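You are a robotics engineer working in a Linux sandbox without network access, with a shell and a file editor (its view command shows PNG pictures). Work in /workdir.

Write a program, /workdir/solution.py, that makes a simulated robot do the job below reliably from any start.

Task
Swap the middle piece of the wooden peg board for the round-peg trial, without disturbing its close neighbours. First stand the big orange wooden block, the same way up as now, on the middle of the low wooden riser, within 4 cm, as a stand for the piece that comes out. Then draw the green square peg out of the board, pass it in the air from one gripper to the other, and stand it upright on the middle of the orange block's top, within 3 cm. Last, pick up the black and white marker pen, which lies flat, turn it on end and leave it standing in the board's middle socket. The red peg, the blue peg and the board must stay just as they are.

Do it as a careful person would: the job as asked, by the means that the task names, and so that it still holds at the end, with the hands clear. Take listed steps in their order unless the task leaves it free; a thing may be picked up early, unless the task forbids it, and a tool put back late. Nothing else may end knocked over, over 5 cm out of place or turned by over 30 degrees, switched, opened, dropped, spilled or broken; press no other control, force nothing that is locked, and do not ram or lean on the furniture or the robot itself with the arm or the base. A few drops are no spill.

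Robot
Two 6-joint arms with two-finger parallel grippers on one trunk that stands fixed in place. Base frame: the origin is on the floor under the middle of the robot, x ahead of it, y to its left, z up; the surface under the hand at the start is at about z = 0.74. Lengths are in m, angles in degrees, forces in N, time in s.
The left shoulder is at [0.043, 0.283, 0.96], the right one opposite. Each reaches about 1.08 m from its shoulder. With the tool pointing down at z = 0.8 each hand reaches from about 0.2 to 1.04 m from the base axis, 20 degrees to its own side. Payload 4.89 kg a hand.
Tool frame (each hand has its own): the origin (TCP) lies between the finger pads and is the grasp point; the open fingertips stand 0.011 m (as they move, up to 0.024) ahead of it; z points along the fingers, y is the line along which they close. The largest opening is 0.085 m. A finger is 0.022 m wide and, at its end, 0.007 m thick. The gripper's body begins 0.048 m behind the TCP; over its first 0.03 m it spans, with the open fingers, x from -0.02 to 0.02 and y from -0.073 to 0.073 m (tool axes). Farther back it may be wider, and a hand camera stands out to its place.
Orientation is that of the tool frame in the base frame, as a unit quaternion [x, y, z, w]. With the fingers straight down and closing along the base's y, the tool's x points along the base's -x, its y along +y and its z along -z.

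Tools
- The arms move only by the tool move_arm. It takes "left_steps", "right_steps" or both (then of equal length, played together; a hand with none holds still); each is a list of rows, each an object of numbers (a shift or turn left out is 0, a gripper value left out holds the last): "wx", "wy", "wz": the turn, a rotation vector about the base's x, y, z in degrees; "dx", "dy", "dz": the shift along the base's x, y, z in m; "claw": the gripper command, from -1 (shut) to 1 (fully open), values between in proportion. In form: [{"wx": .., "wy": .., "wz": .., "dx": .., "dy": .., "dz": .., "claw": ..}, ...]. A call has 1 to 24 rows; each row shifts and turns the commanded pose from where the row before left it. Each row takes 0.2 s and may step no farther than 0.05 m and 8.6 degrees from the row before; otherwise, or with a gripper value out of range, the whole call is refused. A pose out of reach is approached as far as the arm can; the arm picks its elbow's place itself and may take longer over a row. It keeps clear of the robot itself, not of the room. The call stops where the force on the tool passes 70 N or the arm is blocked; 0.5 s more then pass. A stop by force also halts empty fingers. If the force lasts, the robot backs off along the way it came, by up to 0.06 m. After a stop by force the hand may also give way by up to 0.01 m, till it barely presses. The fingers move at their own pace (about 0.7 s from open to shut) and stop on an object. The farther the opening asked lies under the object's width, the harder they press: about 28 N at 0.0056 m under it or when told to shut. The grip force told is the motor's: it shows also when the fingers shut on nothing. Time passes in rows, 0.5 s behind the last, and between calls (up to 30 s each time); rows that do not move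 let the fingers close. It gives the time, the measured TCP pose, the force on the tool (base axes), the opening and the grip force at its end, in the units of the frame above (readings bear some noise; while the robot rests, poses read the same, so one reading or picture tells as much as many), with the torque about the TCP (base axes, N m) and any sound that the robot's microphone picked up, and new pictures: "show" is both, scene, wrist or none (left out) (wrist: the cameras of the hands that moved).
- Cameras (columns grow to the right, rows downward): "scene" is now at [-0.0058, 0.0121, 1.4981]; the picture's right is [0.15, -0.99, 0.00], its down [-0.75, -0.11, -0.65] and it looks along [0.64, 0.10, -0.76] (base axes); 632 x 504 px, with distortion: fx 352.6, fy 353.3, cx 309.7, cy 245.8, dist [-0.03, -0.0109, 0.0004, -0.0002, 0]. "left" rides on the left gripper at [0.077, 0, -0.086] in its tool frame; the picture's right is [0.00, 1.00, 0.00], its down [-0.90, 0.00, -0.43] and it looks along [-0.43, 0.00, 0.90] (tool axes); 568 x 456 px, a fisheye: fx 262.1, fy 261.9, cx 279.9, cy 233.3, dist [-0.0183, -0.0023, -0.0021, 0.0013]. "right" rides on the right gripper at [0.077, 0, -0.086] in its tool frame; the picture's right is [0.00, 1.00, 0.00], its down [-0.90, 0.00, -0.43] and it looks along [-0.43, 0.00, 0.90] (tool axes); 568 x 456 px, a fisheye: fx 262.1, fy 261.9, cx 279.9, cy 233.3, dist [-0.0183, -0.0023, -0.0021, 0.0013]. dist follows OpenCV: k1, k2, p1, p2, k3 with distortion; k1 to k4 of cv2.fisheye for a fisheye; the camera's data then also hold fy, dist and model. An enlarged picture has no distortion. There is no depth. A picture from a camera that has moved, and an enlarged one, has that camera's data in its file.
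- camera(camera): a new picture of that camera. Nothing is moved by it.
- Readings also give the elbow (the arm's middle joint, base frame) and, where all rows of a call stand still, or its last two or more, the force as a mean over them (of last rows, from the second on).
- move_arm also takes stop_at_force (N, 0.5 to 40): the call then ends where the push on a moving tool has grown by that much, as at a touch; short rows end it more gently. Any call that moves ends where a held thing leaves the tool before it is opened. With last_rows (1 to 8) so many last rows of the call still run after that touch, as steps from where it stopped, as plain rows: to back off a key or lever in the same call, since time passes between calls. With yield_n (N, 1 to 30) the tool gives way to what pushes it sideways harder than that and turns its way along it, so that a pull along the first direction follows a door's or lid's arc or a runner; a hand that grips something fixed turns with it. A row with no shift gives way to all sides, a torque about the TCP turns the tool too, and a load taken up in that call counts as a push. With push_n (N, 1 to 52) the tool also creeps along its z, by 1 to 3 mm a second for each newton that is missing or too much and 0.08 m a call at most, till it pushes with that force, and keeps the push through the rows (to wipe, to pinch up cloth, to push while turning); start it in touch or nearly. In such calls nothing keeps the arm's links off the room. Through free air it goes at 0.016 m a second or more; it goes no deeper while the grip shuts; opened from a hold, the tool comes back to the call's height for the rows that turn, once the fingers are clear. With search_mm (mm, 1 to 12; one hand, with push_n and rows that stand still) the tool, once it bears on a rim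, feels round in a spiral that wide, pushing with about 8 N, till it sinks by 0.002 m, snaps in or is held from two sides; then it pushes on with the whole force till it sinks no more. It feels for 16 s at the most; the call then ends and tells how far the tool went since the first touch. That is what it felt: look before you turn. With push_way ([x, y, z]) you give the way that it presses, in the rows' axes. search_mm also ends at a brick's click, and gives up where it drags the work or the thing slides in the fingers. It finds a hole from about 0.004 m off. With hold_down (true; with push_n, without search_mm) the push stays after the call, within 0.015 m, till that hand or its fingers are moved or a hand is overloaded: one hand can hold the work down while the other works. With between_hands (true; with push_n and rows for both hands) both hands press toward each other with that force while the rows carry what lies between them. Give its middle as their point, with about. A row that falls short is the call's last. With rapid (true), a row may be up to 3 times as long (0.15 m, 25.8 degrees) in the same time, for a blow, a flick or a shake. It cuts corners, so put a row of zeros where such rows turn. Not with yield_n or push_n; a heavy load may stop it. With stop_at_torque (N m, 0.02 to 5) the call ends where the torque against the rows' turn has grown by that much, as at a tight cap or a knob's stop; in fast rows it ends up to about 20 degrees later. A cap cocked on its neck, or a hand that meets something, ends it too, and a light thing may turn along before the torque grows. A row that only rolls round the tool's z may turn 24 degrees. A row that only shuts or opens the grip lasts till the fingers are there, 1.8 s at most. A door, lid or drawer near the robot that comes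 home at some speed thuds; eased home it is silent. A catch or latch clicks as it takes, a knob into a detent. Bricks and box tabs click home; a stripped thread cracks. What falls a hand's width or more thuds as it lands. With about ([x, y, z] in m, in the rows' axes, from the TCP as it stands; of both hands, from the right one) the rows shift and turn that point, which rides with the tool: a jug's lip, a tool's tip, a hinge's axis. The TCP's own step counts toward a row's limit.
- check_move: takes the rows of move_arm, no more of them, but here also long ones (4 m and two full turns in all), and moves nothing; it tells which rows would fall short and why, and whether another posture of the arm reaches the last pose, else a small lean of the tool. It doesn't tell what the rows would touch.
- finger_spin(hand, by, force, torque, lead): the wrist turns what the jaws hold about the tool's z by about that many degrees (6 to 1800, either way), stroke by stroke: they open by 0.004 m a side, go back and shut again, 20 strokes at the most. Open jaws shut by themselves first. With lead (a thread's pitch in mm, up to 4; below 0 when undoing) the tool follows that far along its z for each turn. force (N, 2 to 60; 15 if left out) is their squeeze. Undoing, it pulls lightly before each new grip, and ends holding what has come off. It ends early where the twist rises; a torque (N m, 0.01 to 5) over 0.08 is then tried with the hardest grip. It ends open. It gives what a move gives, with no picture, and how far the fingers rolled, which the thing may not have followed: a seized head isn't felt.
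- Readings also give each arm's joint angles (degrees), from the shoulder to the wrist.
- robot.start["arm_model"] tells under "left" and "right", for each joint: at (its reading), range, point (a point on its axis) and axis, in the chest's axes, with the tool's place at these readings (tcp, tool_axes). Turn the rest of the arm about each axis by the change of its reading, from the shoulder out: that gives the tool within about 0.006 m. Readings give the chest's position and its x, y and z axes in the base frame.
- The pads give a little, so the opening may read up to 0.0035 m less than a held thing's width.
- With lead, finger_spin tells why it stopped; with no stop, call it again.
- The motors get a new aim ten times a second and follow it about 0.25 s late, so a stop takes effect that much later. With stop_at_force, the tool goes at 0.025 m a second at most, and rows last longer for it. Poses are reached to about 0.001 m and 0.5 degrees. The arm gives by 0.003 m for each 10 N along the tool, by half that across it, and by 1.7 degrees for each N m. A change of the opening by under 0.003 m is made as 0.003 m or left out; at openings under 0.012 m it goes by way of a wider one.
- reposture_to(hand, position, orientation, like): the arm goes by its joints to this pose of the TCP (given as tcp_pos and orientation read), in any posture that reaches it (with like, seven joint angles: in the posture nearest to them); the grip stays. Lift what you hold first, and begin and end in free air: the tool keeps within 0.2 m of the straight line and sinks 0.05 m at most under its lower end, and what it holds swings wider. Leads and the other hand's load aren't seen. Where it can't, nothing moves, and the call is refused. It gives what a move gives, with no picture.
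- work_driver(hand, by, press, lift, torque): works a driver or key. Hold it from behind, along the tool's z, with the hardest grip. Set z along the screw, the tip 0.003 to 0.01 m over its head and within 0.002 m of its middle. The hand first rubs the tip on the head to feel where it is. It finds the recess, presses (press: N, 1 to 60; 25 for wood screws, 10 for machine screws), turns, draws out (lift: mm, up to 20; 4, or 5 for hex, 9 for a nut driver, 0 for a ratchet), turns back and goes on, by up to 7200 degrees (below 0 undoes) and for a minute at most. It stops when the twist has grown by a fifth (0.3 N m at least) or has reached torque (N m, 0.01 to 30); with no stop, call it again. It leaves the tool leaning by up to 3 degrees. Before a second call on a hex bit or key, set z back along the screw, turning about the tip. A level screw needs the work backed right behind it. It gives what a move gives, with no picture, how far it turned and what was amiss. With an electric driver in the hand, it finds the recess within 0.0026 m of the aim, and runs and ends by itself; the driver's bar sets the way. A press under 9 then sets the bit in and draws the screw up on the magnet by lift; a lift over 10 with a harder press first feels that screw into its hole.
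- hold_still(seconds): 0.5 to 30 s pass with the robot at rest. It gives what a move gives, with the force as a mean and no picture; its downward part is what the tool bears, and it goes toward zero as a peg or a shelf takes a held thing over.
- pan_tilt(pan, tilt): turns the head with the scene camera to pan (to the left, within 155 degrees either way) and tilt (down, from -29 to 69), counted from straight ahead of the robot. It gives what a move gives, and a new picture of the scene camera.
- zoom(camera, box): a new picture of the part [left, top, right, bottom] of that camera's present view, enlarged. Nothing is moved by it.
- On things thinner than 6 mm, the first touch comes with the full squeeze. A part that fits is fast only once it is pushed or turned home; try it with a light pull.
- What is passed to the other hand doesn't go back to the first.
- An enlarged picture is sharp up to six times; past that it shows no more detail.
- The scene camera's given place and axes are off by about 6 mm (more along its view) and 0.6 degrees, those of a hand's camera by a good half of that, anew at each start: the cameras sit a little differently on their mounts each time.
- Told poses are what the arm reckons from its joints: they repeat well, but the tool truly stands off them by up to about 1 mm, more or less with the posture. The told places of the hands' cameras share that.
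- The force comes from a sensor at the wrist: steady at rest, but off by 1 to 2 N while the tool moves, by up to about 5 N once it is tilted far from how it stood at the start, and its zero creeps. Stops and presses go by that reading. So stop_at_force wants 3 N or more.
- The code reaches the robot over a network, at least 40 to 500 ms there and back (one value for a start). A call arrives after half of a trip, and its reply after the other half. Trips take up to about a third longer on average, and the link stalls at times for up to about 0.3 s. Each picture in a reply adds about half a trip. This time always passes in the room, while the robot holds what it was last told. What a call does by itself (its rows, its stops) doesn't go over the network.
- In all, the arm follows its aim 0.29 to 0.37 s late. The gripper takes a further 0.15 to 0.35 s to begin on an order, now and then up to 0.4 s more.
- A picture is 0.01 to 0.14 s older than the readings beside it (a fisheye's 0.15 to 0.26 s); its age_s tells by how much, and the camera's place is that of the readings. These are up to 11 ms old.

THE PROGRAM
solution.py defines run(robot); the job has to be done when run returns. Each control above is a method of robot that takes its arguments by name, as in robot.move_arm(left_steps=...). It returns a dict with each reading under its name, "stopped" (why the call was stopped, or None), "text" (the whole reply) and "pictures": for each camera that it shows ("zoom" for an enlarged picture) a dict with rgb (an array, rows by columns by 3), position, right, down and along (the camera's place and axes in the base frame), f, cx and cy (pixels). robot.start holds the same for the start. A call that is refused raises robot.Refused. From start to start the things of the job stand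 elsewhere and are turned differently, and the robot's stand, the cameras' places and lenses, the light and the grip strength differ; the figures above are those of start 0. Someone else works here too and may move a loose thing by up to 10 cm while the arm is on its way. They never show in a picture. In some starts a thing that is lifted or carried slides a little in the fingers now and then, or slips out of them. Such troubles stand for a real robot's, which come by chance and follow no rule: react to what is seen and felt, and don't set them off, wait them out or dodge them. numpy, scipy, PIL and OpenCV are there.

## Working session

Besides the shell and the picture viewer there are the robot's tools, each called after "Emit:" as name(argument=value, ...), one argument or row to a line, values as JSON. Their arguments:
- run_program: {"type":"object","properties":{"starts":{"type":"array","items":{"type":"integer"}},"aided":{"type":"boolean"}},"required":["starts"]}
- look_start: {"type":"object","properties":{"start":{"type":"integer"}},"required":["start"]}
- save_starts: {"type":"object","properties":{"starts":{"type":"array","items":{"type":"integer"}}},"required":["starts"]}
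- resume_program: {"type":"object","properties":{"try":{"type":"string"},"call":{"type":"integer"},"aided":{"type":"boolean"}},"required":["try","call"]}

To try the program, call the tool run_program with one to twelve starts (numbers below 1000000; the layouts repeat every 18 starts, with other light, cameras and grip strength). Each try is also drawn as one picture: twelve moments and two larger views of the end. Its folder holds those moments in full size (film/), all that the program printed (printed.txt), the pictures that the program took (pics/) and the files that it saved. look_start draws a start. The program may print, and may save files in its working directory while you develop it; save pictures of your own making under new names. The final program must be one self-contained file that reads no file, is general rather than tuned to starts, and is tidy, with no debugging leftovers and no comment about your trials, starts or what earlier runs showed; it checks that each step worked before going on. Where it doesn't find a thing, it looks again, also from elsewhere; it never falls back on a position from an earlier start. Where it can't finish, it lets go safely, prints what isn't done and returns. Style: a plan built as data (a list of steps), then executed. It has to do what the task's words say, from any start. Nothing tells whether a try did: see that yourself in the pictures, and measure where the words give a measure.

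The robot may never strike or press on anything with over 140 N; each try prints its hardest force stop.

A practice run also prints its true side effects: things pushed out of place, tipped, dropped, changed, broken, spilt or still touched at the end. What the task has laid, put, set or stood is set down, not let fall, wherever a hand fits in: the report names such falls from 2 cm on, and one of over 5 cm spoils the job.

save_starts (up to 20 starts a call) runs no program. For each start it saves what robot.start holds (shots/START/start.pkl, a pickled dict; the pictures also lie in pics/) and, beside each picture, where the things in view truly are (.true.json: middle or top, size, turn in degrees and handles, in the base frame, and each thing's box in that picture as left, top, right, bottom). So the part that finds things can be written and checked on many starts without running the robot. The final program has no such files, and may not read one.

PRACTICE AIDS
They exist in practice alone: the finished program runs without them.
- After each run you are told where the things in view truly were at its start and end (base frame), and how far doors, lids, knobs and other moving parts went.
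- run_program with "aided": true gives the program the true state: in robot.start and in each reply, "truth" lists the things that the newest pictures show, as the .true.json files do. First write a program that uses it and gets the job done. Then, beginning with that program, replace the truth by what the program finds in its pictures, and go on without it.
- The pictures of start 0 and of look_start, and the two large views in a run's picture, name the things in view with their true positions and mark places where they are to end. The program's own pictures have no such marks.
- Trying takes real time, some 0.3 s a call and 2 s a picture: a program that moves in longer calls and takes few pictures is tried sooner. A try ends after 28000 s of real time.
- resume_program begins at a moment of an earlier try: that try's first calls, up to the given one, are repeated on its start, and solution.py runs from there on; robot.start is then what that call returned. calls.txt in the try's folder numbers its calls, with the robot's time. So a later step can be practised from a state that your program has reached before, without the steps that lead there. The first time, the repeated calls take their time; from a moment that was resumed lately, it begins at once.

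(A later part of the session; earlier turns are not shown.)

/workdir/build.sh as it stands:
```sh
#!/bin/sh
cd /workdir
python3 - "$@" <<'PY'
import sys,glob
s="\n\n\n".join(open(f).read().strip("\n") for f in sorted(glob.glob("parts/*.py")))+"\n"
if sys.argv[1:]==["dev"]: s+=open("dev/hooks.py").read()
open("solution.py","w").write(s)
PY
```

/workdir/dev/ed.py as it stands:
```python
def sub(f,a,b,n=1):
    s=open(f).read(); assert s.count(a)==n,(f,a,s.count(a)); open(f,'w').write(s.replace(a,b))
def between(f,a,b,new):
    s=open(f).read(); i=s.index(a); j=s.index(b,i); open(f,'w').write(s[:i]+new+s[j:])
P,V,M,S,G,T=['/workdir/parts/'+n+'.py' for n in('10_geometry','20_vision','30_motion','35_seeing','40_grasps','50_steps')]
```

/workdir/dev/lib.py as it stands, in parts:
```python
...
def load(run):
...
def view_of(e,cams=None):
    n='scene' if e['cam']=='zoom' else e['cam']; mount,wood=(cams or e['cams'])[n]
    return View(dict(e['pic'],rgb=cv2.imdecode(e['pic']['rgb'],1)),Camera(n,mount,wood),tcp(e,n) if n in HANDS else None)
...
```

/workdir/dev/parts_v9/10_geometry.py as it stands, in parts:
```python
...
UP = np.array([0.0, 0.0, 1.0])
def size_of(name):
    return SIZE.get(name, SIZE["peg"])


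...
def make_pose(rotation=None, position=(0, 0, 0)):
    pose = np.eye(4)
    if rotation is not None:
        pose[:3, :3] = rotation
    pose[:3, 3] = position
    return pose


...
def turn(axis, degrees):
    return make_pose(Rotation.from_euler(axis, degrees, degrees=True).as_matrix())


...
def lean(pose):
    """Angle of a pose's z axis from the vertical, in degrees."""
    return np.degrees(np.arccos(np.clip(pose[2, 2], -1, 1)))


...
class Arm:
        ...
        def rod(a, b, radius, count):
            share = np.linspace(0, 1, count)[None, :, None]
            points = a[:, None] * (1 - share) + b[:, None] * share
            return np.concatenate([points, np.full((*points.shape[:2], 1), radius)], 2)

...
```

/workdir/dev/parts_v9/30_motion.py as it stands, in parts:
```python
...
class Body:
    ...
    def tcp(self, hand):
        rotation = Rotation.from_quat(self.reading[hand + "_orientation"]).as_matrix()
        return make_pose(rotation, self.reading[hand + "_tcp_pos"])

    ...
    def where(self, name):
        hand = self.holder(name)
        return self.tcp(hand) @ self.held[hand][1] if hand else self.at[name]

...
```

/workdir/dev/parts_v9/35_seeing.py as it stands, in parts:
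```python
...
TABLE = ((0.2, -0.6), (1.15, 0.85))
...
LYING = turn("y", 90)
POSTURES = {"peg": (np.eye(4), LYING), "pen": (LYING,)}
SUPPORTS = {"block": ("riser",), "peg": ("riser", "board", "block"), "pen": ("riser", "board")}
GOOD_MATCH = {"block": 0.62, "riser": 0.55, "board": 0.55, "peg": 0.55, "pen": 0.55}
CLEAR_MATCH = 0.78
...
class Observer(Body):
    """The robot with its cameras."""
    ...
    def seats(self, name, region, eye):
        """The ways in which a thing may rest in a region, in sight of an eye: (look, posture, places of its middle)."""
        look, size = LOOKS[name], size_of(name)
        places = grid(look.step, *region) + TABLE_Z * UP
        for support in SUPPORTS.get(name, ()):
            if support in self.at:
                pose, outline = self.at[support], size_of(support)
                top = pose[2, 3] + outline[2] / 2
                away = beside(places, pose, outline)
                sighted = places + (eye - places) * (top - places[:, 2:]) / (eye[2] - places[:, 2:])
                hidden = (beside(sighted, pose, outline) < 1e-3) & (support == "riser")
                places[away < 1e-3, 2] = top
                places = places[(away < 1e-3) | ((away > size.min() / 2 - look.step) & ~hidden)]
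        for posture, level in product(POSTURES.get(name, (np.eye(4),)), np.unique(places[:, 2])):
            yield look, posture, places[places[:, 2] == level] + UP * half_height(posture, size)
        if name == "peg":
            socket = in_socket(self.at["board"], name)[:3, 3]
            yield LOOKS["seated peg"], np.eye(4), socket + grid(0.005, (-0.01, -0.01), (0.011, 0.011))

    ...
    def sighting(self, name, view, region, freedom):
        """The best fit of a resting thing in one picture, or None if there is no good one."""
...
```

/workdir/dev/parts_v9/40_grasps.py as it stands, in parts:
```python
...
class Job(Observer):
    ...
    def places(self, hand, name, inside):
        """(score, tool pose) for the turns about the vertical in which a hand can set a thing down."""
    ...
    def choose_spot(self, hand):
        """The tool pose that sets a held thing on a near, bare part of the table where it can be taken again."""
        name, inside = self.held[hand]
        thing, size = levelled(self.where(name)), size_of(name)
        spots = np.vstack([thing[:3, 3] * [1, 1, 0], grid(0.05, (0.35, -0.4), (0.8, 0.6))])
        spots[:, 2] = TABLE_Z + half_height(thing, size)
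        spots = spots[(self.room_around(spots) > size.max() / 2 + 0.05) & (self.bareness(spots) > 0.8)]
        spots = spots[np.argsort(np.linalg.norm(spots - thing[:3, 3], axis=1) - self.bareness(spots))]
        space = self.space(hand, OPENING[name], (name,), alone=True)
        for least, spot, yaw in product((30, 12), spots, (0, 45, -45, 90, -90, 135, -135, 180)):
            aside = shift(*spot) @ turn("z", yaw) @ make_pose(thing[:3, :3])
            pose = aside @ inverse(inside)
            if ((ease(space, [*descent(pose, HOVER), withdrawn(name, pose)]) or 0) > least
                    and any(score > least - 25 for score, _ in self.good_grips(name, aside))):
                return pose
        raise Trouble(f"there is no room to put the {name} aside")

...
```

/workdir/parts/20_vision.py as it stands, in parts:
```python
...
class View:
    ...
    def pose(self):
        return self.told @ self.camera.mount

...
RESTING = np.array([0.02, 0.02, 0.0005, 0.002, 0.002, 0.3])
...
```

```bash
cd /workdir; grep -v '^\s*$' runs/028*/printed.txt | cut -c1-200 | head -120
```

```text
 840.0 fence_off edge -0.30
 842.1 spot board True  m 1.00/1.00
 852.3 spot riser True  m 0.61/0.56/0.88
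 855.6 spot block True err [12.1 -2.8  3.5] true tilt 0 m 0.87/0.29/0.88
 943.8 spot riser True err [ 2.5 -2.9  0.8] true tilt 0 m 0.61/0.59/0.88
 947.2 spot pen True err [ 13.4   4.4 -14.9] lean 90 hd -16 true [0.703, 0.175, 0.806] yaw -45.0 tilt 77 m 0.59/0.64/0.23
 947.2 spot board True err [ 0.8  1.1 -0.1] true tilt 0 m 1.00
       in socket [0.7068 0.1755 0.8076] lean 40.9 match 0.98
       in socket [0.6986 0.1741 0.8106] lean 47.3 match 1.00
 961.5 spot pen True err [-4.4 -0.9  4.6] lean 47 hd -44 true [0.703, 0.175, 0.806] yaw -45.0 tilt 77 m 0.67/0.24/1.00
 961.5 choose_grip pen left [  0.681   0.191   0.814 -44.5     0.     22.682] True None | lean 47 hd -44
       in socket [0.7021 0.1774 0.8068] lean 47.4 match 1.00
 982.1 spot pen True err [-0.9  2.4  0.8] lean 47 hd -45 true [0.703, 0.175, 0.806] yaw -45.0 tilt 77 m 0.44/0.48/1.00
       in socket [0.7011 0.1778 0.8077] lean 49.0 match 1.00
 989.9 spot pen True err [-1.9  2.8  1.7] lean 49 hd -45 true [0.703, 0.175, 0.806] yaw -45.0 tilt 77 m 0.42/0.52/1.00
 996.1 still_there pen True m 0.72
1002.9 grasp left pen True 0.0168
   at grasp [0.703, 0.175, 0.806] 77 -45.0 F [-0.2, 1.1, 1.3] [0.68, 0.13, 0.794]
1008.8 check_grip left pen slid 4.4 lean 46.5 err [ 0.8  0.6 -1. ] lean 47 hd -45 true [0.703, 0.175, 0.861] yaw -45.0 tilt 77 m 0.69
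1008.8 choose_spot left [  0.498   0.323   0.793 -86.563   0.001  67.198]
1021.9   stopped: pick/put_aside/set_down stopped in row 3 (left hand): the force on the tool changed by as much as was asked; the c
pick up the marker pen: the pen lay awkwardly and has been shifted
1038.1 spot board True err [ 0.8  1.1 -0.1] true tilt 0 m 1.00
       in socket [0.6805 0.1673 0.809 ] lean 128.4 match 0.52
       in socket [0.658  0.168  0.8013] lean 49.8 match 0.45
       in socket [0.685  0.216  0.8196] lean 12.6 match 0.51
1199.0 spot pen True err [ 19.9  61.7 -58. ] lean 90 hd 74 true [0.5, 0.302, 0.807] yaw -154.0 tilt 90 m 0.37/0.32/0.29
1199.0 choose_grip pen left [  0.523   0.375   0.767  74.115   0.    -44.998] False None | lean 90 hd 74
1222.9 spot pen False err [ 19.9  61.7 -58. ] lean 90 hd 74 true [0.5, 0.302, 0.807] yaw -154.0 tilt 90 m 0.15/0.38/0.14
pick up the marker pen: the pen is not where it was
1235.4 spot board True err [ 3.7  1.1 -0.2] true tilt 0 m 1.00
       in socket [0.6519 0.163  0.8037] lean 129.6 match 0.46
       in socket [0.6496 0.1851 0.8093] lean 45.9 match 0.42
       in socket [0.6538 0.1619 0.804 ] lean 128.5 match 0.51
       in socket [0.6741 0.1538 0.8034] lean 49.2 match 0.41
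       in socket [0.6708 0.1504 0.804 ] lean 47.0 match 0.47
       in socket [0.6419 0.2075 0.8144] lean 26.5 match 0.45
       in socket [0.6848 0.2156 0.8183] lean 12.5 match 0.52
1395.8 spot pen True err [ 20.1  62.  -58. ] lean 90 hd 74 true [0.5, 0.302, 0.807] yaw -154.0 tilt 90 m 0.34/0.33/0.17
1395.8 choose_grip pen left [  0.523   0.376   0.767  74.102   0.    -44.998] False None | lean 90 hd 74
1417.6 spot pen False err [ 20.1  62.  -58. ] lean 90 hd 74 true [0.5, 0.302, 0.807] yaw -154.0 tilt 90 m 0.15/0.28/0.15
pick up the marker pen: the pen is not where it was
1429.1 spot board True err [ 3.7  1.1 -0.2] true tilt 0 m 1.00
       in socket [0.6661 0.1499 0.8069] lean 44.8 match 0.44
       in socket [0.6699 0.1522 0.8072] lean 47.5 match 0.46
       in socket [0.6706 0.164  0.8082] lean 136.9 match 0.43
       in socket [0.6521 0.2024 0.8105] lean 40.8 match 0.47
1571.7 spot pen True err [ 19.7  61.6 -58. ] lean 90 hd 74 true [0.5, 0.302, 0.807] yaw -154.0 tilt 90 m 0.32/0.48/0.21
1571.7 choose_grip pen left [  0.523   0.375   0.767  74.258   0.    -44.999] False None | lean 90 hd 74
1588.7 spot pen False err [ 19.7  61.6 -58. ] lean 90 hd 74 true [0.5, 0.302, 0.807] yaw -154.0 tilt 90 m 0.12/0.28/0.12
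pick up the marker pen: the pen is not where it was
1601.3 spot board True err [ 3.7  1.2 -0.2] true tilt 0 m 1.00
       in socket [0.6714 0.1518 0.8046] lean 48.7 match 0.45
       in socket [0.6476 0.1943 0.8088] lean 43.9 match 0.47
       in socket [0.6707 0.1544 0.8048] lean 50.5 match 0.45
       in socket [0.6531 0.1645 0.8089] lean 39.8 match 0.47
       in socket [0.7096 0.1624 0.81  ] lean 142.0 match 0.49
1749.5 spot pen True err [ 20.2  62.6 -58. ] lean 90 hd 74 true [0.5, 0.302, 0.807] yaw -154.0 tilt 90 m 0.49/0.32/0.16
1749.5 choose_grip pen left [  0.524   0.376   0.767  74.167   0.    -44.999] False None | lean 90 hd 74
1772.4 spot pen False err [ 20.2  62.6 -58. ] lean 90 hd 74 true [0.5, 0.302, 0.807] yaw -154.0 tilt 90 m 0.15/0.24/0.18
pick up the marker pen: the pen is not where it was
1785.6 spot board True err [ 3.6  1.2 -0.2] true tilt 0 m 1.00
       in socket [0.6659 0.1505 0.8046] lean 45.9 match 0.49
       in socket [0.6542 0.1623 0.8028] lean 128.5 match 0.52
       in socket [0.6705 0.165  0.8046] lean 129.6 match 0.40
       in socket [0.6697 0.1524 0.8065] lean 48.5 match 0.43
       in socket [0.6591 0.2004 0.8097] lean 42.3 match 0.47
1943.0 spot pen True err [ 19.5  61.4 -58. ] lean 90 hd 74 true [0.5, 0.302, 0.807] yaw -154.0 tilt 90 m 0.34/0.41/0.18
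1943.0 choose_grip pen left [  0.523   0.375   0.767  74.311   0.    -44.999] False None | lean 90 hd 74
1966.3 spot pen False err [ 19.5  61.4 -58. ] lean 90 hd 74 true [0.5, 0.302, 0.807] yaw -154.0 tilt 90 m 0.14/0.28/0.15
pick up the marker pen: the pen is not where it was
1978.8 spot board True err [ 3.7  1.1 -0.1] true tilt 0 m 1.00
       in socket [0.684  0.169  0.8066] lean 129.3 match 0.51
       in socket [0.6559 0.1958 0.8094] lean 47.5 match 0.54
       in socket [0.6667 0.152  0.8063] lean 49.1 match 0.43
       in socket [0.6468 0.2072 0.8147] lean 19.2 match 0.46
       in socket [0.6851 0.2156 0.8195] lean 13.3 match 0.52
       in socket [0.7059 0.173  0.8095] lean 134.4 match 0.48
2129.3 spot pen True err [ 19.8  61.8 -58. ] lean 90 hd 74 true [0.5, 0.302, 0.807] yaw -154.0 tilt 90 m 0.48/0.42/0.26
2129.3 choose_grip pen left [  0.523   0.375   0.767  74.076   0.    -44.997] False None | lean 90 hd 74
2152.4 spot pen False err [ 19.8  61.8 -58. ] lean 90 hd 74 true [0.5, 0.302, 0.807] yaw -154.0 tilt 90 m 0.15/0.32/0.12
pick up the marker pen: the pen is not where it was
Not done: pick up the marker pen; stand the pen in the middle socket; take the hands clear and check the result
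..........
```

View /workdir/runs/028_start1007/film.png

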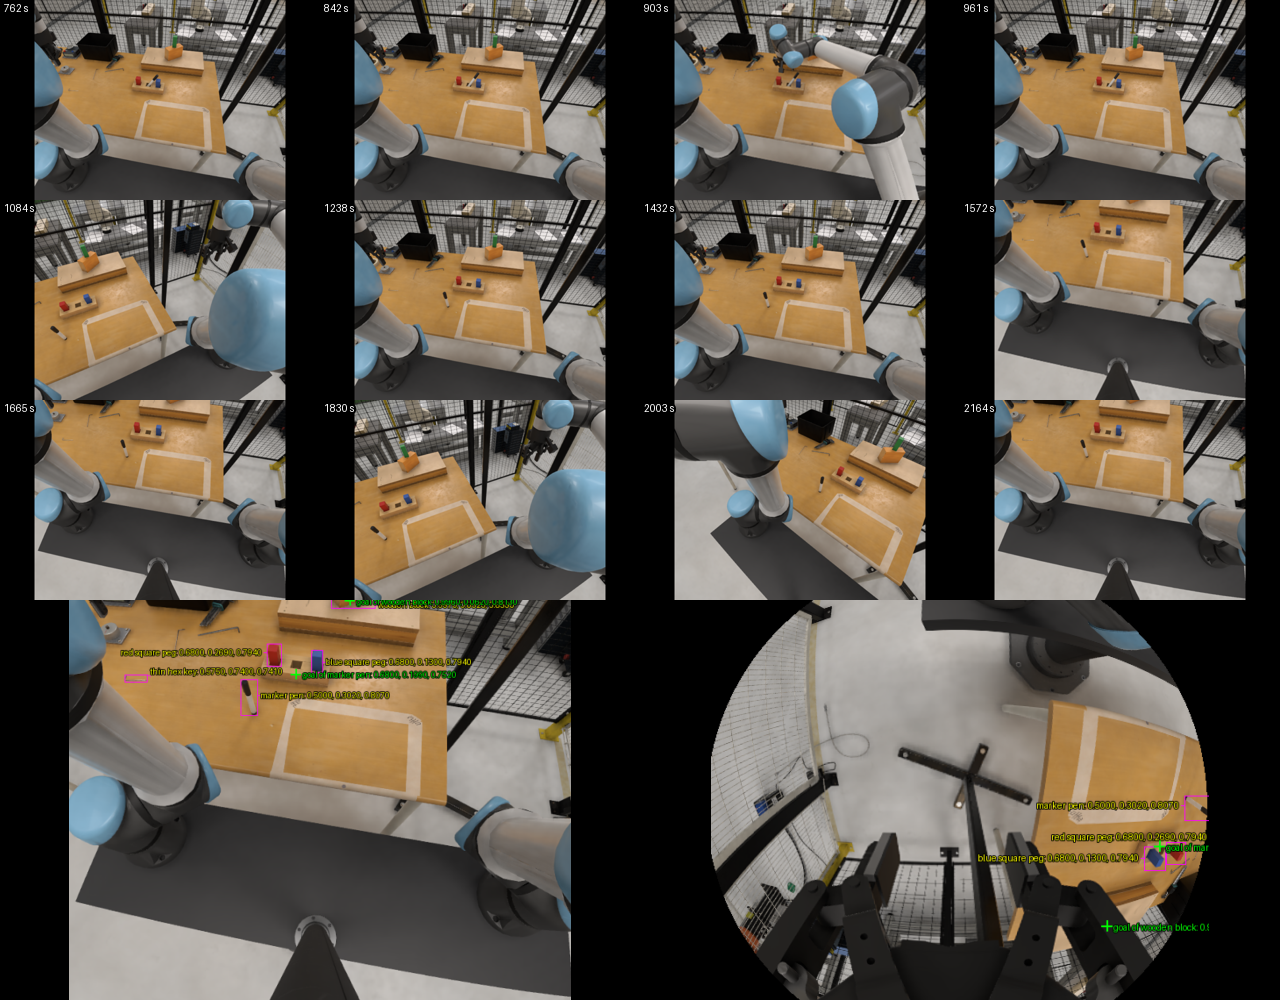

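```bash
cd /workdir && sed -n 1,130p parts/10_geometry.py; cat dev/lib.py | head -50
```

```text
"""Peg-board swap: block onto the riser, green peg hand to hand onto the block, pen into the socket."""
from collections import Counter
from dataclasses import dataclass, field
from itertools import islice, product

import cv2
import numpy as np
from scipy.spatial.transform import Rotation

# ---------------------------------------------------------------- the things (sizes in m)

TABLE_Z = 0.74
SIZE = {
    "block": np.array([0.135, 0.055, 0.093]),
    "riser": np.array([0.487, 0.238, 0.073]),
    "board": np.array([0.220, 0.080, 0.042]),   # x runs from the red peg to the blue one
    "peg": np.array([0.030, 0.030, 0.085]),     # the green one; "red" and "blue" are of the same size
    "pen": np.array([0.018, 0.018, 0.135]),     # z runs from the butt to the cap
}
PEG_PITCH = 0.07
SOCKET_DEPTH = 0.03
HANDS = ("left", "right")
OTHER = {"left": "right", "right": "left"}
UP = np.array([0.0, 0.0, 1.0])


def size_of(name):
    return SIZE.get(name, SIZE["peg"])


class Trouble(Exception):
    """A step did not work out; thing names what has to be handled anew, if not the step's own thing."""

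    def __init__(self, message, thing=None):
        super().__init__(message)
        self.thing = thing


# ---------------------------------------------------------------- poses as 4 x 4 matrices

def make_pose(rotation=None, position=(0, 0, 0)):
    pose = np.eye(4)
    if rotation is not None:
        pose[:3, :3] = rotation
    pose[:3, 3] = position
    return pose


def shift(x=0.0, y=0.0, z=0.0):
    return make_pose(position=(x, y, z))


def turn(axis, degrees):
    return make_pose(Rotation.from_euler(axis, degrees, degrees=True).as_matrix())


def twist(six):
    """Pose from three shifts and a rotation vector."""
    return make_pose(Rotation.from_rotvec(six[3:]).as_matrix(), six[:3])


def inverse(pose):
    return np.linalg.inv(pose)


def apply(pose, points):
    return points @ np.swapaxes(pose[..., :3, :3], -1, -2) + pose[..., None, :3, 3]


def unit(vector):
    return vector / np.maximum(np.linalg.norm(vector, axis=-1, keepdims=True), 1e-12)


def ramp(values, low, high):
    return np.clip((values - low) / (high - low), 0, 1)


def gap(a, b):
    """Distance (m) and angle (degrees) between two poses."""
    angle = Rotation.from_matrix(a[:3, :3].T @ b[:3, :3]).magnitude()
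    return np.linalg.norm(a[:3, 3] - b[:3, 3]), np.degrees(angle)


def heading(vector):
    return np.degrees(np.arctan2(vector[1], vector[0]))


def lean(pose):
    """Angle of a pose's z axis from the vertical, in degrees."""
    return np.degrees(np.arccos(np.clip(pose[2, 2], -1, 1)))


def upright(pose, height):
    """The pose set level, with its middle at the given height."""
    return shift(pose[0, 3], pose[1, 3], height) @ turn("z", heading(pose[:3, 0]))


def levelled(pose):
    """The pose turned as little as may be to set one of its axes vertical."""
    axis = np.argmax(np.abs(pose[2, :3]))
    rotation = Rotation.align_vectors([UP], [pose[:3, axis] * np.sign(pose[2, axis])])[0]
    return make_pose(rotation.as_matrix() @ pose[:3, :3], pose[:3, 3])


def half_height(pose, size):
    return np.abs(pose[2, :3]) @ size / 2


def beside(points, pose, size):
    """How far points lie outside the outline of a box, seen from above."""
    flat = points[..., :3].copy()
    flat[..., 2] = pose[2, 3]
    return np.linalg.norm(np.maximum(np.abs(apply(inverse(pose), flat)) - size / 2, 0), axis=-1)


def grid(step, low, high):
    """Points over a rectangle, at height zero."""
    xs, ys = np.arange(low[0], high[0], step), np.arange(low[1], high[1], step)
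    return np.stack(np.meshgrid(xs, ys, 0), -1).reshape(-1, 3)


TOOL_DOWN = np.diag([-1.0, 1.0, -1.0])


def tool_poses(coords):
    """Tool poses from rows of x, y, z, heading, roll, tilt.

    With a tilt above zero the fingers lean toward the heading and the camera is underneath."""
    coords = np.atleast_2d(coords)
    poses = np.tile(np.eye(4), (len(coords), 1, 1))
import glob,time,sys,pickle
for f in sorted(glob.glob('/workdir/parts/*.py')): exec(compile(open(f).read(),f,'exec'))
exec(open('/workdir/dev/data.py').read())
from PIL import Image
np.set_printoptions(suppress=True,precision=2,linewidth=200)
def load(run):
    L=pickle.load(open(f'/workdir/runs/{run}/log.pkl','rb')); T={}; R={}
    for e in L:
        T.update(truth_of(e['truth'])); e['T']=dict(T)
        for t in e['truth'] or []:
            if t['name'] in NAMES and 'centre' in t: R[NAMES[t['name']]]=t
        e['R']=dict(R)
        (e['cam'],e['pic']),=e['pictures'].items(); e['clock']=e['reading']['clock']
    return L
def view_of(e,cams=None):
    n='scene' if e['cam']=='zoom' else e['cam']; mount,wood=(cams or e['cams'])[n]
    return View(dict(e['pic'],rgb=cv2.imdecode(e['pic']['rgb'],1)),Camera(n,mount,wood),tcp(e,n) if n in HANDS else None)
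def tcp(e,h): return make_pose(Rotation.from_quat(e['reading'][h+'_orientation']).as_matrix(),e['reading'][h+'_tcp_pos'])
def err(n,P,T):
    if n=='pen': a=heading(P[:3,2])-heading(T[:3,2]); per=360
    else: a=heading(P[:3,0])-heading(T[:3,0]); per=LOOKS[n].symmetry
    return np.r_[(P[:3,3]-T[:3,3])*1000,(a+per/2)%per-per/2]
def draw(view,look,pose,edges=None,scale=1,crop=None,colour=None):
    im=view.lens['rgb'] if colour is None else np.repeat((view.likeness(colour)*255).astype(np.uint8)[...,None],3,2)
    im=cv2.resize(im,None,fx=scale,fy=scale,interpolation=cv2.INTER_CUBIC).copy()
    tc=inverse(view.pose())@pose; allp=[]
    for sh in look.shapes:
        p,o,b=(x[0] for x in sh.outline(inverse(tc)[None,:3,3])); uv,seen=view.pixels(apply(tc,p))
        for u in uv[b&seen]: cv2.circle(im,tuple(((u+.5)*scale).astype(int)),1,(0,255,255),-1); allp.append((u+.5)*scale)
    if edges is not None:
        for u,w in zip(edges.pixels,edges.weights):
            if w>0.3: cv2.circle(im,tuple(((u+.5)*scale).astype(int)),1,(255,0,255),-1)
    if crop and allp:
        a=np.array(allp); c=(a.min(0)+a.max(0))/2; r=(a.max(0)-a.min(0)).max()*0.65+5
        M=np.array([[crop/2/r,0,crop/2-c[0]*crop/2/r],[0,crop/2/r,crop/2-c[1]*crop/2/r]]); im=cv2.warpAffine(im,M,(crop,crop),flags=cv2.INTER_AREA)
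    elif crop: im=cv2.resize(im,(crop,crop),interpolation=cv2.INTER_AREA)
    return im
def tile(ims,cols,name='/workdir/dev/sheet.png'):
    h=max(i.shape[0] for i in ims); w=max(i.shape[1] for i in ims)
    W=np.zeros((h*((len(ims)+cols-1)//cols),w*cols,3),np.uint8)
    for k,i in enumerate(ims): W[h*(k//cols):h*(k//cols)+i.shape[0],w*(k%cols):w*(k%cols)+i.shape[1]]=i
    Image.fromarray(W).save(name)
```

```bash
cd /workdir && cp -r parts dev/parts_v10 && python3 - <<'E'
exec(open('dev/ed.py').read())
sub(P,'''def levelled(pose):
    """The pose turned as little as may be to set one of its axes vertical."""
    axis = np.argmax(np.abs(pose[2, :3]))
    rotation = Rotation.align_vectors([UP], [pose[:3, axis] * np.sign(pose[2, axis])])[0]
    return make_pose(rotation.as_matrix() @ pose[:3, :3], pose[:3, 3])
''','''def turned_up(pose, direction):
    """The pose turned as little as may be to make a direction point up."""
    return make_pose(Rotation.align_vectors([UP], [direction])[0].as_matrix() @ pose[:3, :3], pose[:3, 3])


def levelled(pose):
    """The pose with the steepest of its axes set vertical."""
    axis = np.argmax(np.abs(pose[2, :3]))
    return turned_up(pose, pose[:3, axis] * np.sign(pose[2, axis]))


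def laid_flat(rod, tool):
    """The pose of a round rod, turned to lie level below the tool that holds it."""
    return turned_up(rod, rod[:3, 2] * (rod[:3, 2] @ tool[:3, 2]) - tool[:3, 2])
''')
sub(G,'''        thing, size = levelled(self.where(name)), size_of(name)
''','''        thing, size = self.where(name), size_of(name)
        thing = laid_flat(thing, self.tcp(hand)) if name == "pen" else levelled(thing)
''')
sub(S,'''POSTURES = {"peg": (np.eye(4), LYING), "pen": (LYING,)}
''','''POSTURES = {"peg": (np.eye(4), LYING), "pen": (LYING,)}
AFTER_A_FALL = {"pen": (np.eye(4), turn("x", 180))}     # further postures
''')
sub(S,'''        for posture, level in product(POSTURES.get(name, (np.eye(4),)), np.unique(places[:, 2])):
''','''        postures = POSTURES.get(name, (np.eye(4),)) + AFTER_A_FALL.get(name, ()) * (name in self.lost)
        for posture, level in product(postures, np.unique(places[:, 2])):
''')
E
cat dev/t_prop.py | head -40
```

```text
exec(open('/workdir/dev/lib.py').read())
from multiprocessing import Pool
name=sys.argv[2]; L=load(sys.argv[1])
def one(k):
    e=L[k]; t=e['R'][name]; o=Observer.__new__(Observer); o.at=dict(e['at']); o.lost={name:np.eye(4)}; v=view_of(e)
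    c=np.array(t['centre']); t0=time.time()
    f=o.sighting(name,v,(c[:2]-.14,c[:2]+.14) if e['cam']!='scene' else TABLE,RESTING)
    return f"{e['clock']:7.1f} {e['cam']:5} tilt {t['tilt']} "+("none" if f is None else f"err {((f.pose[:3,3]-c)*1000).round()} lean {lean(f.pose):.0f} m {f.match:.2f} merit {f.merit:.2f}")+f" {time.time()-t0:.1f}s"
ks=[k for k,e in enumerate(L) if e['tag'] in('pick/find','pick/aim') and name in e['R'] and 12<e['R'][name]['tilt']<85]
with Pool(2) as p: print('\n'.join(p.map(one,ks)))
```

```bash
cd /workdir && cat > dev/t_stand.py <<'E'
exec(open('/workdir/dev/lib.py').read())
from multiprocessing import Pool
name='pen'
def one(a):
    run,k=a; L=LL[run]
    e=L[k]; t=e['R'][name]; o=Observer.__new__(Observer); o.at=dict(e['at']); o.lost={name:np.eye(4)}; v=view_of(e)
    c=np.array(t['centre']); t0=time.time()
    f=o.sighting(name,v,(c[:2]-.14,c[:2]+.14) if e['cam']!='scene' else TABLE,RESTING)
    return f"{run} {e['clock']:7.1f} {e['cam']:5} tilt {t['tilt']} "+("none" if f is None else f"err {((f.pose[:3,3]-c)*1000).round()} lean {lean(f.pose):.0f} m {f.match:.2f} merit {f.merit:.2f}")+f" {time.time()-t0:.1f}s"
LL={}; jobs=[]
lo,hi=float(sys.argv[1]),float(sys.argv[2])
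for run in sys.argv[3:]:
    L=LL[run]=load(run)
    jobs+=[(run,k) for k,e in enumerate(L) if e['tag'] in('pick/find','pick/aim') and name in e['R'] and lo<e['clock']<hi and not e['held'] and 'peg' in e['at'] and e['at']['peg'][2,3]>0.9]
with Pool(4) as p: print('\n'.join(p.map(one,jobs)))
E
nproc; timeout 550 python3 dev/t_stand.py 1030 1230 028_start1007
```

```text
2
028_start1007  1040.9 scene tilt 90 err [2. 3. 1.] lean 0 m 0.77 merit 1.40 59.7s
028_start1007  1040.9 zoom  tilt 90 err [-0.  1.  1.] lean 0 m 0.77 merit 1.53 7.8s
028_start1007  1064.2 scene tilt 90 err [3. 1. 1.] lean 0 m 0.77 merit 1.38 45.5s
028_start1007  1064.2 zoom  tilt 90 err [ 1. -1.  1.] lean 0 m 0.82 merit 1.59 7.5s
028_start1007  1084.1 scene tilt 90 err [3. 6. 1.] lean 0 m 0.77 merit 1.44 57.2s
028_start1007  1084.1 zoom  tilt 90 err [1. 4. 1.] lean 0 m 0.83 merit 1.61 6.9s
028_start1007  1106.4 scene tilt 90 err [5. 3. 1.] lean 0 m 0.77 merit 1.40 50.6s
028_start1007  1106.4 zoom  tilt 90 err [2. 1. 1.] lean 0 m 0.79 merit 1.55 7.1s
028_start1007  1129.2 left  tilt 90 err [ 0. -1.  0.] lean 0 m 0.60 merit 1.03 9.3s
028_start1007  1149.2 right tilt 90 err [ 2. -1.  1.] lean 0 m 0.81 merit 1.39 8.8s
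028_start1007  1169.5 left  tilt 90 none 9.3s
028_start1007  1192.8 right tilt 90 none 5.8s
028_start1007  1222.9 left  tilt 90 none 7.0s
```

```bash
cd /workdir && sed -i 's/Pool(4)/Pool(2)/' dev/t_stand.py && grep -l "pen slipped" runs/024*/printed.txt runs/018*/printed.txt | head; ls runs | tail -40 | tr '\n' ' '
```

```text
runs/024_start465/printed.txt
runs/024_start474/printed.txt
runs/018_start447/printed.txt
runs/018_start458/printed.txt
017_start454 017_start455 017_start456 017_start457 018_start447 018_start458 018_start459 018_start460 018_start461 018_start462 020_start447 021_start447 022_start447 023_start447 024_start463 024_start464 024_start465 024_start466 024_start467 024_start468 024_start469 024_start470 024_start471 024_start472 024_start473 024_start474 025_start1000 025_start1001 025_start1002 025_start1003 025_start1004 025_start1005 025_start1006 025_start1007 025_start1008 025_start1009 025_start1010 025_start1011 027_start1007 028_start1007 
```

```bash
cd /workdir && timeout 570 python3 dev/t_stand.py 0 9999 024_start465 024_start474 018_start447 018_start458
```

```text
024_start465   428.8 scene tilt 0 err [-0.  2.  0.] lean 90 m 0.96 merit 1.77 19.9s
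024_start465   428.8 zoom  tilt 0 err [-0.  1.  0.] lean 90 m 0.90 merit 1.78 3.2s
024_start465   446.0 left  tilt 0 err [-0.  2.  0.] lean 90 m 0.83 merit 1.57 4.2s
024_start465   476.8 scene tilt 18 err [ 1.  5. -0.] lean 90 m 0.98 merit 1.84 19.7s
024_start465   476.8 zoom  tilt 18 err [0. 2. 0.] lean 90 m 0.90 merit 1.84 2.2s
024_start465   493.9 left  tilt 18 err [1. 2. 0.] lean 90 m 0.93 merit 1.64 2.5s
024_start474   428.2 scene tilt 0 err [-0.  0.  0.] lean 90 m 0.89 merit 1.74 28.2s
024_start474   428.2 zoom  tilt 0 err [-1. -2.  0.] lean 90 m 0.95 merit 1.90 2.4s
024_start474   444.3 left  tilt 0 err [ 0. -3.  0.] lean 90 m 0.94 merit 1.78 2.6s
024_start474   472.5 scene tilt 0 err [-0. -0.  0.] lean 90 m 0.88 merit 1.71 27.0s
024_start474   472.5 zoom  tilt 0 err [-1. -2.  0.] lean 90 m 0.91 merit 1.88 1.4s
024_start474   499.6 right tilt 0 err [-2. -1.  1.] lean 90 m 0.86 merit 1.61 4.1s
024_start474   545.0 scene tilt 36 err [2. 1. 1.] lean 90 m 0.99 merit 1.82 15.4s
024_start474   545.0 zoom  tilt 36 err [ 1. -0.  1.] lean 90 m 0.90 merit 1.75 6.9s
024_start474   566.5 right tilt 36 err [ 0. -1.  1.] lean 90 m 0.90 merit 1.68 4.1s
024_start474   596.0 scene tilt 36 err [ 2. -0.  1.] lean 90 m 0.86 merit 1.56 28.6s
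024_start474   596.0 zoom  tilt 36 err [ 1. -1.  1.] lean 90 m 0.90 merit 1.72 5.6s
024_start474   626.8 right tilt 36 err [ 1. -2.  2.] lean 90 m 0.91 merit 1.70 3.2s
018_start447   364.8 scene tilt 0 err [-2.  2.  0.] lean 90 m 0.96 merit 1.82 20.6s
018_start447   364.8 zoom  tilt 0 err [-2.  1.  0.] lean 90 m 0.88 merit 1.77 3.3s
018_start447   381.5 left  tilt 0 err [-0.  2.  0.] lean 90 m 0.90 merit 1.62 4.1s
018_start447   392.1 left  tilt 0 none 3.5s
018_start447   403.8 scene tilt 0 err [-3.  1.  0.] lean 90 m 0.96 merit 1.80 19.8s
018_start447   403.8 zoom  tilt 0 err [-2.  1.  0.] lean 90 m 0.90 merit 1.79 3.7s
018_start447   420.2 left  tilt 0 err [-1.  1.  0.] lean 90 m 0.84 merit 1.58 4.1s
018_start447   455.1 scene tilt 0 err [-1.  4.  0.] lean 90 m 0.99 merit 1.88 20.3s
018_start447   455.1 zoom  tilt 0 err [-1.  2.  0.] lean 90 m 1.00 merit 1.98 2.1s
018_start447   471.7 left  tilt 0 err [1. 1. 0.] lean 90 m 0.85 merit 1.57 4.2s
018_start458   357.6 scene tilt 0 err [2. 2. 0.] lean 90 m 0.91 merit 1.72 18.7s
018_start458   357.6 zoom  tilt 0 err [0. 1. 0.] lean 90 m 0.88 merit 1.79 3.2s
018_start458   375.0 left  tilt 0 err [-1.  0.  0.] lean 90 m 0.89 merit 1.68 4.4s
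018_start458   408.2 scene tilt 0 err [1. 5. 0.] lean 90 m 0.96 merit 1.76 19.3s
018_start458   408.2 zoom  tilt 0 err [1. 2. 0.] lean 90 m 0.98 merit 1.95 2.4s
018_start458   424.0 left  tilt 0 err [1. 1. 0.] lean 90 m 0.96 merit 1.79 2.8s
018_start458   450.8 scene tilt 0 err [ 1.  5. -0.] lean 90 m 0.93 merit 1.74 20.4s
018_start458   450.8 zoom  tilt 0 err [1. 3. 0.] lean 90 m 1.00 merit 1.98 2.3s
018_start458   466.9 left  tilt 0 err [1. 2. 0.] lean 90 m 0.90 merit 1.72 4.8s
```

```bash
cd /workdir && python3 dev/mkresume2.py 1007 && grep -n "" runs/028_start1007/calls.txt | awk '$2>1015 && $2<1045' | head -20; head -3 runs/028_start1007/calls.txt
```

```text
471:471 1017.2 s move_arm
472:472 1020.4 s move_arm
473:473 1021.9 s move_arm
474:474 1023.3 s hold_still
475:475 1025.8 s move_arm
476:476 1028.7 s move_arm
477:477 1031.3 s move_arm
478:478 1031.8 s check_move
479:479 1036.6 s move_arm
480:480 1038.1 s hold_still
481:481 1038.5 s zoom
482:482 1040.9 s pan_tilt
1 0.3 s check_move
2 2.4 s move_arm
3 2.8 s check_move
```

Emit:
resume_program(
  try="025_start1007",
  call=389,
  aided=true,
)

```text
start 1007: the program ran to its end; ended at 1189 s after 155 calls; force stops 0; side effects: none; picture: runs/029_start1007/film.png
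truly, at the start (base frame, m): wooden block middle [0.439, 0.254, 0.786], turned 13.0 degrees; wooden riser top [0.996, 0.062, 0.813], turned -90.0 degrees; green square peg middle [0.68, 0.201, 0.794], turned -90.0 degrees; marker pen middle [0.534, 0.413, 0.749], turned -111.0 degrees; middle peg socket top [0.68, 0.201, 0.752], turned -90.0 degrees; red square peg middle [0.68, 0.271, 0.794], turned -90.0 degrees; blue square peg middle [0.68, 0.131, 0.794], turned -90.0 degrees; thin hex key middle [0.575, 0.74, 0.741], turned 97.0 degrees
truly, at the end (base frame, m): wooden block middle [0.997, 0.062, 0.859], turned -50.0 degrees; wooden riser top [0.996, 0.062, 0.813], turned -90.0 degrees; green square peg middle [0.997, 0.061, 0.948], turned -90.0 degrees; marker pen middle [0.68, 0.2, 0.819], turned -148.0 degrees; middle peg socket top [0.68, 0.199, 0.752], turned -90.0 degrees; red square peg middle [0.68, 0.269, 0.794], turned -90.0 degrees; blue square peg middle [0.68, 0.13, 0.794], turned -91.0 degrees; thin hex key middle [0.575, 0.74, 0.741], turned 97.0 degrees
```

```bash
cd /workdir; grep -v '^\s*$' runs/029*/printed.txt | cut -c1-190 | tail -n +7 | head -60
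```

```text
 983.6 spot board True err [ 0.7  1.2 -0.1] true tilt 0 m 1.00
       in socket [0.7049 0.1759 0.8081] lean 43.8 match 0.99
       in socket [0.6961 0.1738 0.8128] lean 48.0 match 1.00
 995.1 spot pen True err [-6.9 -1.2  6.8] lean 48 hd -44 true [0.703, 0.175, 0.806] yaw -45.0 tilt 77 m 0.20/0.17/1.00
 995.1 choose_grip pen left [  0.678   0.191   0.817 -43.746   0.     21.952] True None | lean 48 hd -44
       in socket [0.7038 0.1757 0.8052] lean 45.5 match 1.00
1029.6 spot pen True err [ 0.8  0.7 -0.8] lean 46 hd -45 true [0.703, 0.175, 0.806] yaw -45.0 tilt 77 m 0.18/0.26/1.00
       in socket [0.7019 0.1775 0.8068] lean 47.7 match 1.00
1039.0 spot pen True err [-1.1  2.5  0.8] lean 48 hd -45 true [0.703, 0.175, 0.806] yaw -45.0 tilt 77 m 0.15/0.24/1.00
1047.3 still_there pen True m 0.75
1054.2 grasp left pen True 0.0168
   at grasp [0.704, 0.176, 0.806] 77 -44.0 F [-0.2, 0.2, 1.5] [0.68, 0.13, 0.794]
1060.1 check_grip left pen slid 2.8 lean 45.8 err [ 0.2  0.9 -0.4] lean 46 hd -45 true [0.704, 0.176, 0.861] yaw -45.0 tilt 76 m 0.68
1060.1 choose_spot left [  0.487   0.311   0.774 -42.729  -0.193 -22.039]
1073.7   stopped: pick/put_aside/set_down stopped in row 4 (left hand): the force on the tool changed by as much as was asked; the c
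pick up the marker pen: the pen lay awkwardly and has been shifted
1088.7 spot board True err [ 0.8  1.2 -0.1] true tilt 0 m 1.00
       in socket [0.6559 0.1635 0.8021] lean 128.3 match 0.49
1091.5 spot pen True err [-1.4  2.2 -0.8] lean 90 hd -42 true [0.5, 0.298, 0.75] yaw -43.0 tilt 72 m 0.10/0.05/0.37
1091.5 choose_grip pen left [  0.507   0.292   0.767 -42.417   0.    -44.963] False None | lean 90 hd -42
1124.5 spot pen True err [-0.2 -0.3 -0.6] lean 90 hd -42 true [0.5, 0.298, 0.75] yaw -43.0 tilt 72 m 0.40/0.33/0.00
1131.3 still_there pen True m 0.90
1138.4 grasp left pen True 0.0168
   at grasp [0.499, 0.298, 0.75] 73 -43.0 F [0.2, -1.1, -1.3] [0.68, 0.13, 0.794]
1143.7 check_grip left pen slid 1.0 lean 90.1 err [ 0.7 -0.2  0.3] lean 90 hd -42 true [0.499, 0.298, 0.78] yaw -43.0 tilt 73 m 0.52
1143.7 choose_place pen [  0.678   0.217   0.831 -80.218   0.277  45.152]
1158.6 check_grip left pen slid 1.2 lean 0.7 err [ 1.  -1.2  0.1] lean 1 hd 75 true [0.68, 0.201, 0.874] yaw 127.0 tilt 90 m 0.64
1168.2   stopped: put stopped in row 8 (left hand): the force on the tool changed by as much as was asked; the c
       in socket [0.6803 0.1995 0.8197] lean 0.2 match 0.86
1185.2 spot block True err [ 2.9 -0.9 -0.1] true tilt 0 m 0.86/0.92/0.90
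       in socket [0.6775 0.1988 0.8205] lean 5.8 match 0.97
The job is done.
..........
```

Emit:
resume_program(
  try="028_start1007",
  call=480,
  aided=true,
)

```text
start 1007: the program ran to its end; ended at 2642 s after 397 calls; force stops 0; side effects: none; picture: runs/030_start1007/film.png
truly, at the start (base frame, m): wooden block middle [0.439, 0.254, 0.786], turned 13.0 degrees; wooden riser top [0.996, 0.062, 0.813], turned -90.0 degrees; green square peg middle [0.68, 0.201, 0.794], turned -90.0 degrees; marker pen middle [0.534, 0.413, 0.749], turned -111.0 degrees; middle peg socket top [0.68, 0.201, 0.752], turned -90.0 degrees; red square peg middle [0.68, 0.271, 0.794], turned -90.0 degrees; blue square peg middle [0.68, 0.131, 0.794], turned -90.0 degrees; thin hex key middle [0.575, 0.74, 0.741], turned 97.0 degrees
truly, at the end (base frame, m): wooden block middle [0.997, 0.062, 0.859], turned -50.0 degrees; wooden riser top [0.996, 0.062, 0.813], turned -90.0 degrees; green square peg middle [0.997, 0.061, 0.948], turned -90.0 degrees; marker pen middle [0.5, 0.303, 0.807], turned -154.0 degrees; middle peg socket top [0.68, 0.199, 0.752], turned -90.0 degrees; red square peg middle [0.68, 0.269, 0.794], turned -90.0 degrees; blue square peg middle [0.68, 0.13, 0.794], turned -91.0 degrees; peg board middle [0.68, 0.199, 0.761], turned -90.0 degrees; loose 5 mm hex key middle [0.825, 0.522, 0.742], turned -65.0 degrees
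```

```bash
cd /workdir; grep -v '^\s*$' runs/030*/printed.txt | grep -v "in socket" | cut -c1-190 | head -60
```

```text
1046.5 fence_off edge -0.30
1048.6 spot board True  m 1.00/1.00
1057.7 spot riser True  m 0.61/0.85/0.88
1061.0 spot block True err [11.9 -2.7  3.6] true tilt 0 m 0.88/0.29/0.90
1187.1 spot riser True err [3.6 3.5 0.8] true tilt 0 m 0.36/0.33/0.79
1190.5 spot pen False  m 0.49/0.51/0.19
1190.5 spot board True err [ 0.8  1.2 -0.1] true tilt 0 m 1.00
1202.1 spot pen True err [-0.6  0.4  0.6] lean 0 hd 16 true [0.5, 0.303, 0.807] yaw -154.0 tilt 90 m 0.11/0.34/0.41
1202.1 choose_grip pen left [ 0.495  0.286  0.82  76.485  0.09  44.948] False None | lean 0 hd 16
1252.8 spot pen True err [-0.7 -2.4  0.7] lean 0 hd 18 true [0.5, 0.303, 0.807] yaw -154.0 tilt 90 m 0.39/0.18/0.01
1260.9 still_there pen False m 0.84
1266.9 spot pen True err [-0.7 -2.5  0.7] lean 0 hd 19 true [0.5, 0.303, 0.807] yaw -154.0 tilt 90 m 0.41/0.22/0.04
1274.6 still_there pen False m 0.86
1280.5 spot pen True err [-0.8 -2.4  0.8] lean 0 hd 30 true [0.5, 0.303, 0.807] yaw -154.0 tilt 90 m 0.41/0.20/0.02
1280.5 choose_grip pen left [   0.504    0.318    0.82  -105.2     -0.04    45.04 ] False None | lean 0 hd 30
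1307.9 spot pen True err [0.6 0.6 0.6] lean 0 hd 173 true [0.5, 0.303, 0.807] yaw -154.0 tilt 90 m 0.15/0.38/0.11
1317.1 still_there pen False m 0.83
1323.0 spot pen True err [0.5 0.4 0.7] lean 0 hd 177 true [0.5, 0.303, 0.807] yaw -154.0 tilt 90 m 0.22/0.49/0.12
1323.0 choose_grip pen left [   0.506    0.32     0.82  -108.256    0.106   44.972] False None | lean 0 hd 177
1343.3 spot pen True err [0.6 0.6 0.8] lean 0 hd 178 true [0.5, 0.303, 0.807] yaw -154.0 tilt 90 m 0.23/0.28/0.21
1343.3 choose_grip pen left [   0.506    0.32     0.82  -106.654    0.114   44.969] False None | lean 0 hd 178
1365.6 spot pen True err [0.6 0.7 0.7] lean 0 hd -176 true [0.5, 0.303, 0.807] yaw -154.0 tilt 90 m 0.23/0.35/0.13
1365.6 choose_grip pen left [ 0.489  0.29   0.82  49.278 -0.051 45.051] False None | lean 0 hd -176
1390.8 spot pen True err [-1.3 -1.9  0.7] lean 0 hd -15 true [0.5, 0.303, 0.807] yaw -154.0 tilt 90 m 0.38/0.39/0.13
1390.8 choose_grip pen left [  0.503   0.284   0.82  104.883   0.056  45.032] False None | lean 0 hd -15
pick up the marker pen: the pen does not keep still
1415.5 spot board True err [ 0.8  1.2 -0.1] true tilt 0 m 1.00
1418.2 spot pen True err [-0.6  0.5  0.6] lean 0 hd 21 true [0.5, 0.303, 0.807] yaw -154.0 tilt 90 m 0.12/0.33/0.41
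1418.2 choose_grip pen left [ 0.488  0.29   0.82  50.823  0.052 44.91 ] False None | lean 0 hd 21
1468.6 spot pen True err [-1.2 -1.9  0.6] lean 0 hd -23 true [0.5, 0.303, 0.807] yaw -154.0 tilt 90 m 0.39/0.33/0.15
1468.6 choose_grip pen left [  0.501   0.319   0.82  -98.143  -0.08   44.978] False None | lean 0 hd -23
1496.1 spot pen True err [0.3 0.6 0.7] lean 0 hd -173 true [0.5, 0.303, 0.807] yaw -154.0 tilt 90 m 0.36/0.30/0.12
1496.1 choose_grip pen left [  0.503   0.321   0.82  -98.002   0.104  44.972] False None | lean 0 hd -173
1518.7 spot pen True err [0.4 0.8 0.6] lean 0 hd 180 true [0.5, 0.303, 0.807] yaw -154.0 tilt 90 m 0.35/0.34/0.25
1518.7 choose_grip pen left [   0.505    0.321    0.82  -105.178    0.116   44.969] False None | lean 0 hd 180
1542.1 spot pen True err [0.4 0.8 0.8] lean 0 hd -176 true [0.5, 0.303, 0.807] yaw -154.0 tilt 90 m 0.19/0.33/0.25
1542.1 choose_grip pen left [  0.499   0.321   0.82  -86.054   0.112  45.   ] False None | lean 0 hd -176
1565.9 spot pen True err [0.1 0.6 0.6] lean 0 hd -164 true [0.5, 0.303, 0.807] yaw -154.0 tilt 90 m 0.37/0.27/0.27
1565.9 choose_grip pen right [ 0.488  0.291  0.82  46.284 -0.047 45.081] False None | lean 0 hd -164
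1599.7 spot pen True err [-0.1 -1.3  0.9] lean 0 hd 108 true [0.5, 0.303, 0.807] yaw -154.0 tilt 90 m 0.40/0.25/0.15
1599.7 choose_grip pen left [  0.505   0.285   0.82  108.403   0.     44.887] False None | lean 0 hd 108
1632.8 spot pen True err [ 0.1 -2.6  0.7] lean 0 hd 44 true [0.5, 0.303, 0.807] yaw -154.0 tilt 90 m 0.38/0.09/0.05
1632.8 choose_grip pen left [ 0.5    0.283  0.82  88.769  0.063 44.937] False None | lean 0 hd 44
1653.8 spot pen True err [-0.5 -2.4  0.7] lean 0 hd 31 true [0.5, 0.303, 0.807] yaw -154.0 tilt 90 m 0.38/0.11/0.06
1653.8 choose_grip pen left [  0.504   0.284   0.82  106.297   0.05   44.987] False None | lean 0 hd 31
pick up the marker pen: the pen does not keep still
1680.8 spot board True err [ 0.8  1.2 -0.2] true tilt 0 m 1.00
1683.4 spot pen True err [-0.6  0.4  0.6] lean 0 hd 20 true [0.5, 0.303, 0.807] yaw -154.0 tilt 90 m 0.11/0.31/0.41
1683.4 choose_grip pen right [ 0.488  0.29   0.82  49.819  0.053 44.908] False None | lean 0 hd 20
1736.5 spot pen True err [-0.3 -1.2  0.9] lean 0 hd 105 true [0.5, 0.303, 0.807] yaw -154.0 tilt 90 m 0.41/0.29/0.14
1736.5 choose_grip pen left [  0.509   0.287   0.82  120.099   0.027  44.898] False None | lean 0 hd 105
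1769.7 spot pen True err [ 0.5 -2.5  0.7] lean 0 hd 54 true [0.5, 0.303, 0.807] yaw -154.0 tilt 90 m 0.81/0.38/0.05
1769.7 choose_grip pen left [ 0.494  0.284  0.82  69.189  0.021 44.92 ] False None | lean 0 hd 54
1789.0 spot pen True err [-0.9 -2.2  0.7] lean 0 hd 10 true [0.5, 0.303, 0.807] yaw -154.0 tilt 90 m 0.40/0.20/0.03
1789.0 choose_grip pen left [  0.501   0.318   0.82  -94.669  -0.059  45.016] False None | lean 0 hd 10
1817.2 spot pen True err [0.4 0.5 0.6] lean 0 hd -174 true [0.5, 0.303, 0.807] yaw -154.0 tilt 90 m 0.35/0.30/0.20
1817.2 choose_grip pen left [ 0.493  0.287  0.82  66.363 -0.091 45.052] False None | lean 0 hd -174
1841.8 spot pen True err [-0.8 -2.2  0.6] lean 0 hd 16 true [0.5, 0.303, 0.807] yaw -154.0 tilt 90 m 0.41/0.24/0.04
1841.8 choose_grip pen left [   0.503    0.318    0.82  -104.029   -0.032   45.018] False None | lean 0 hd 16
1870.8 spot pen True err [0.7 0.4 0.6] lean 0 hd 176 true [0.5, 0.303, 0.807] yaw -154.0 tilt 90 m 0.15/0.30/0.12
```

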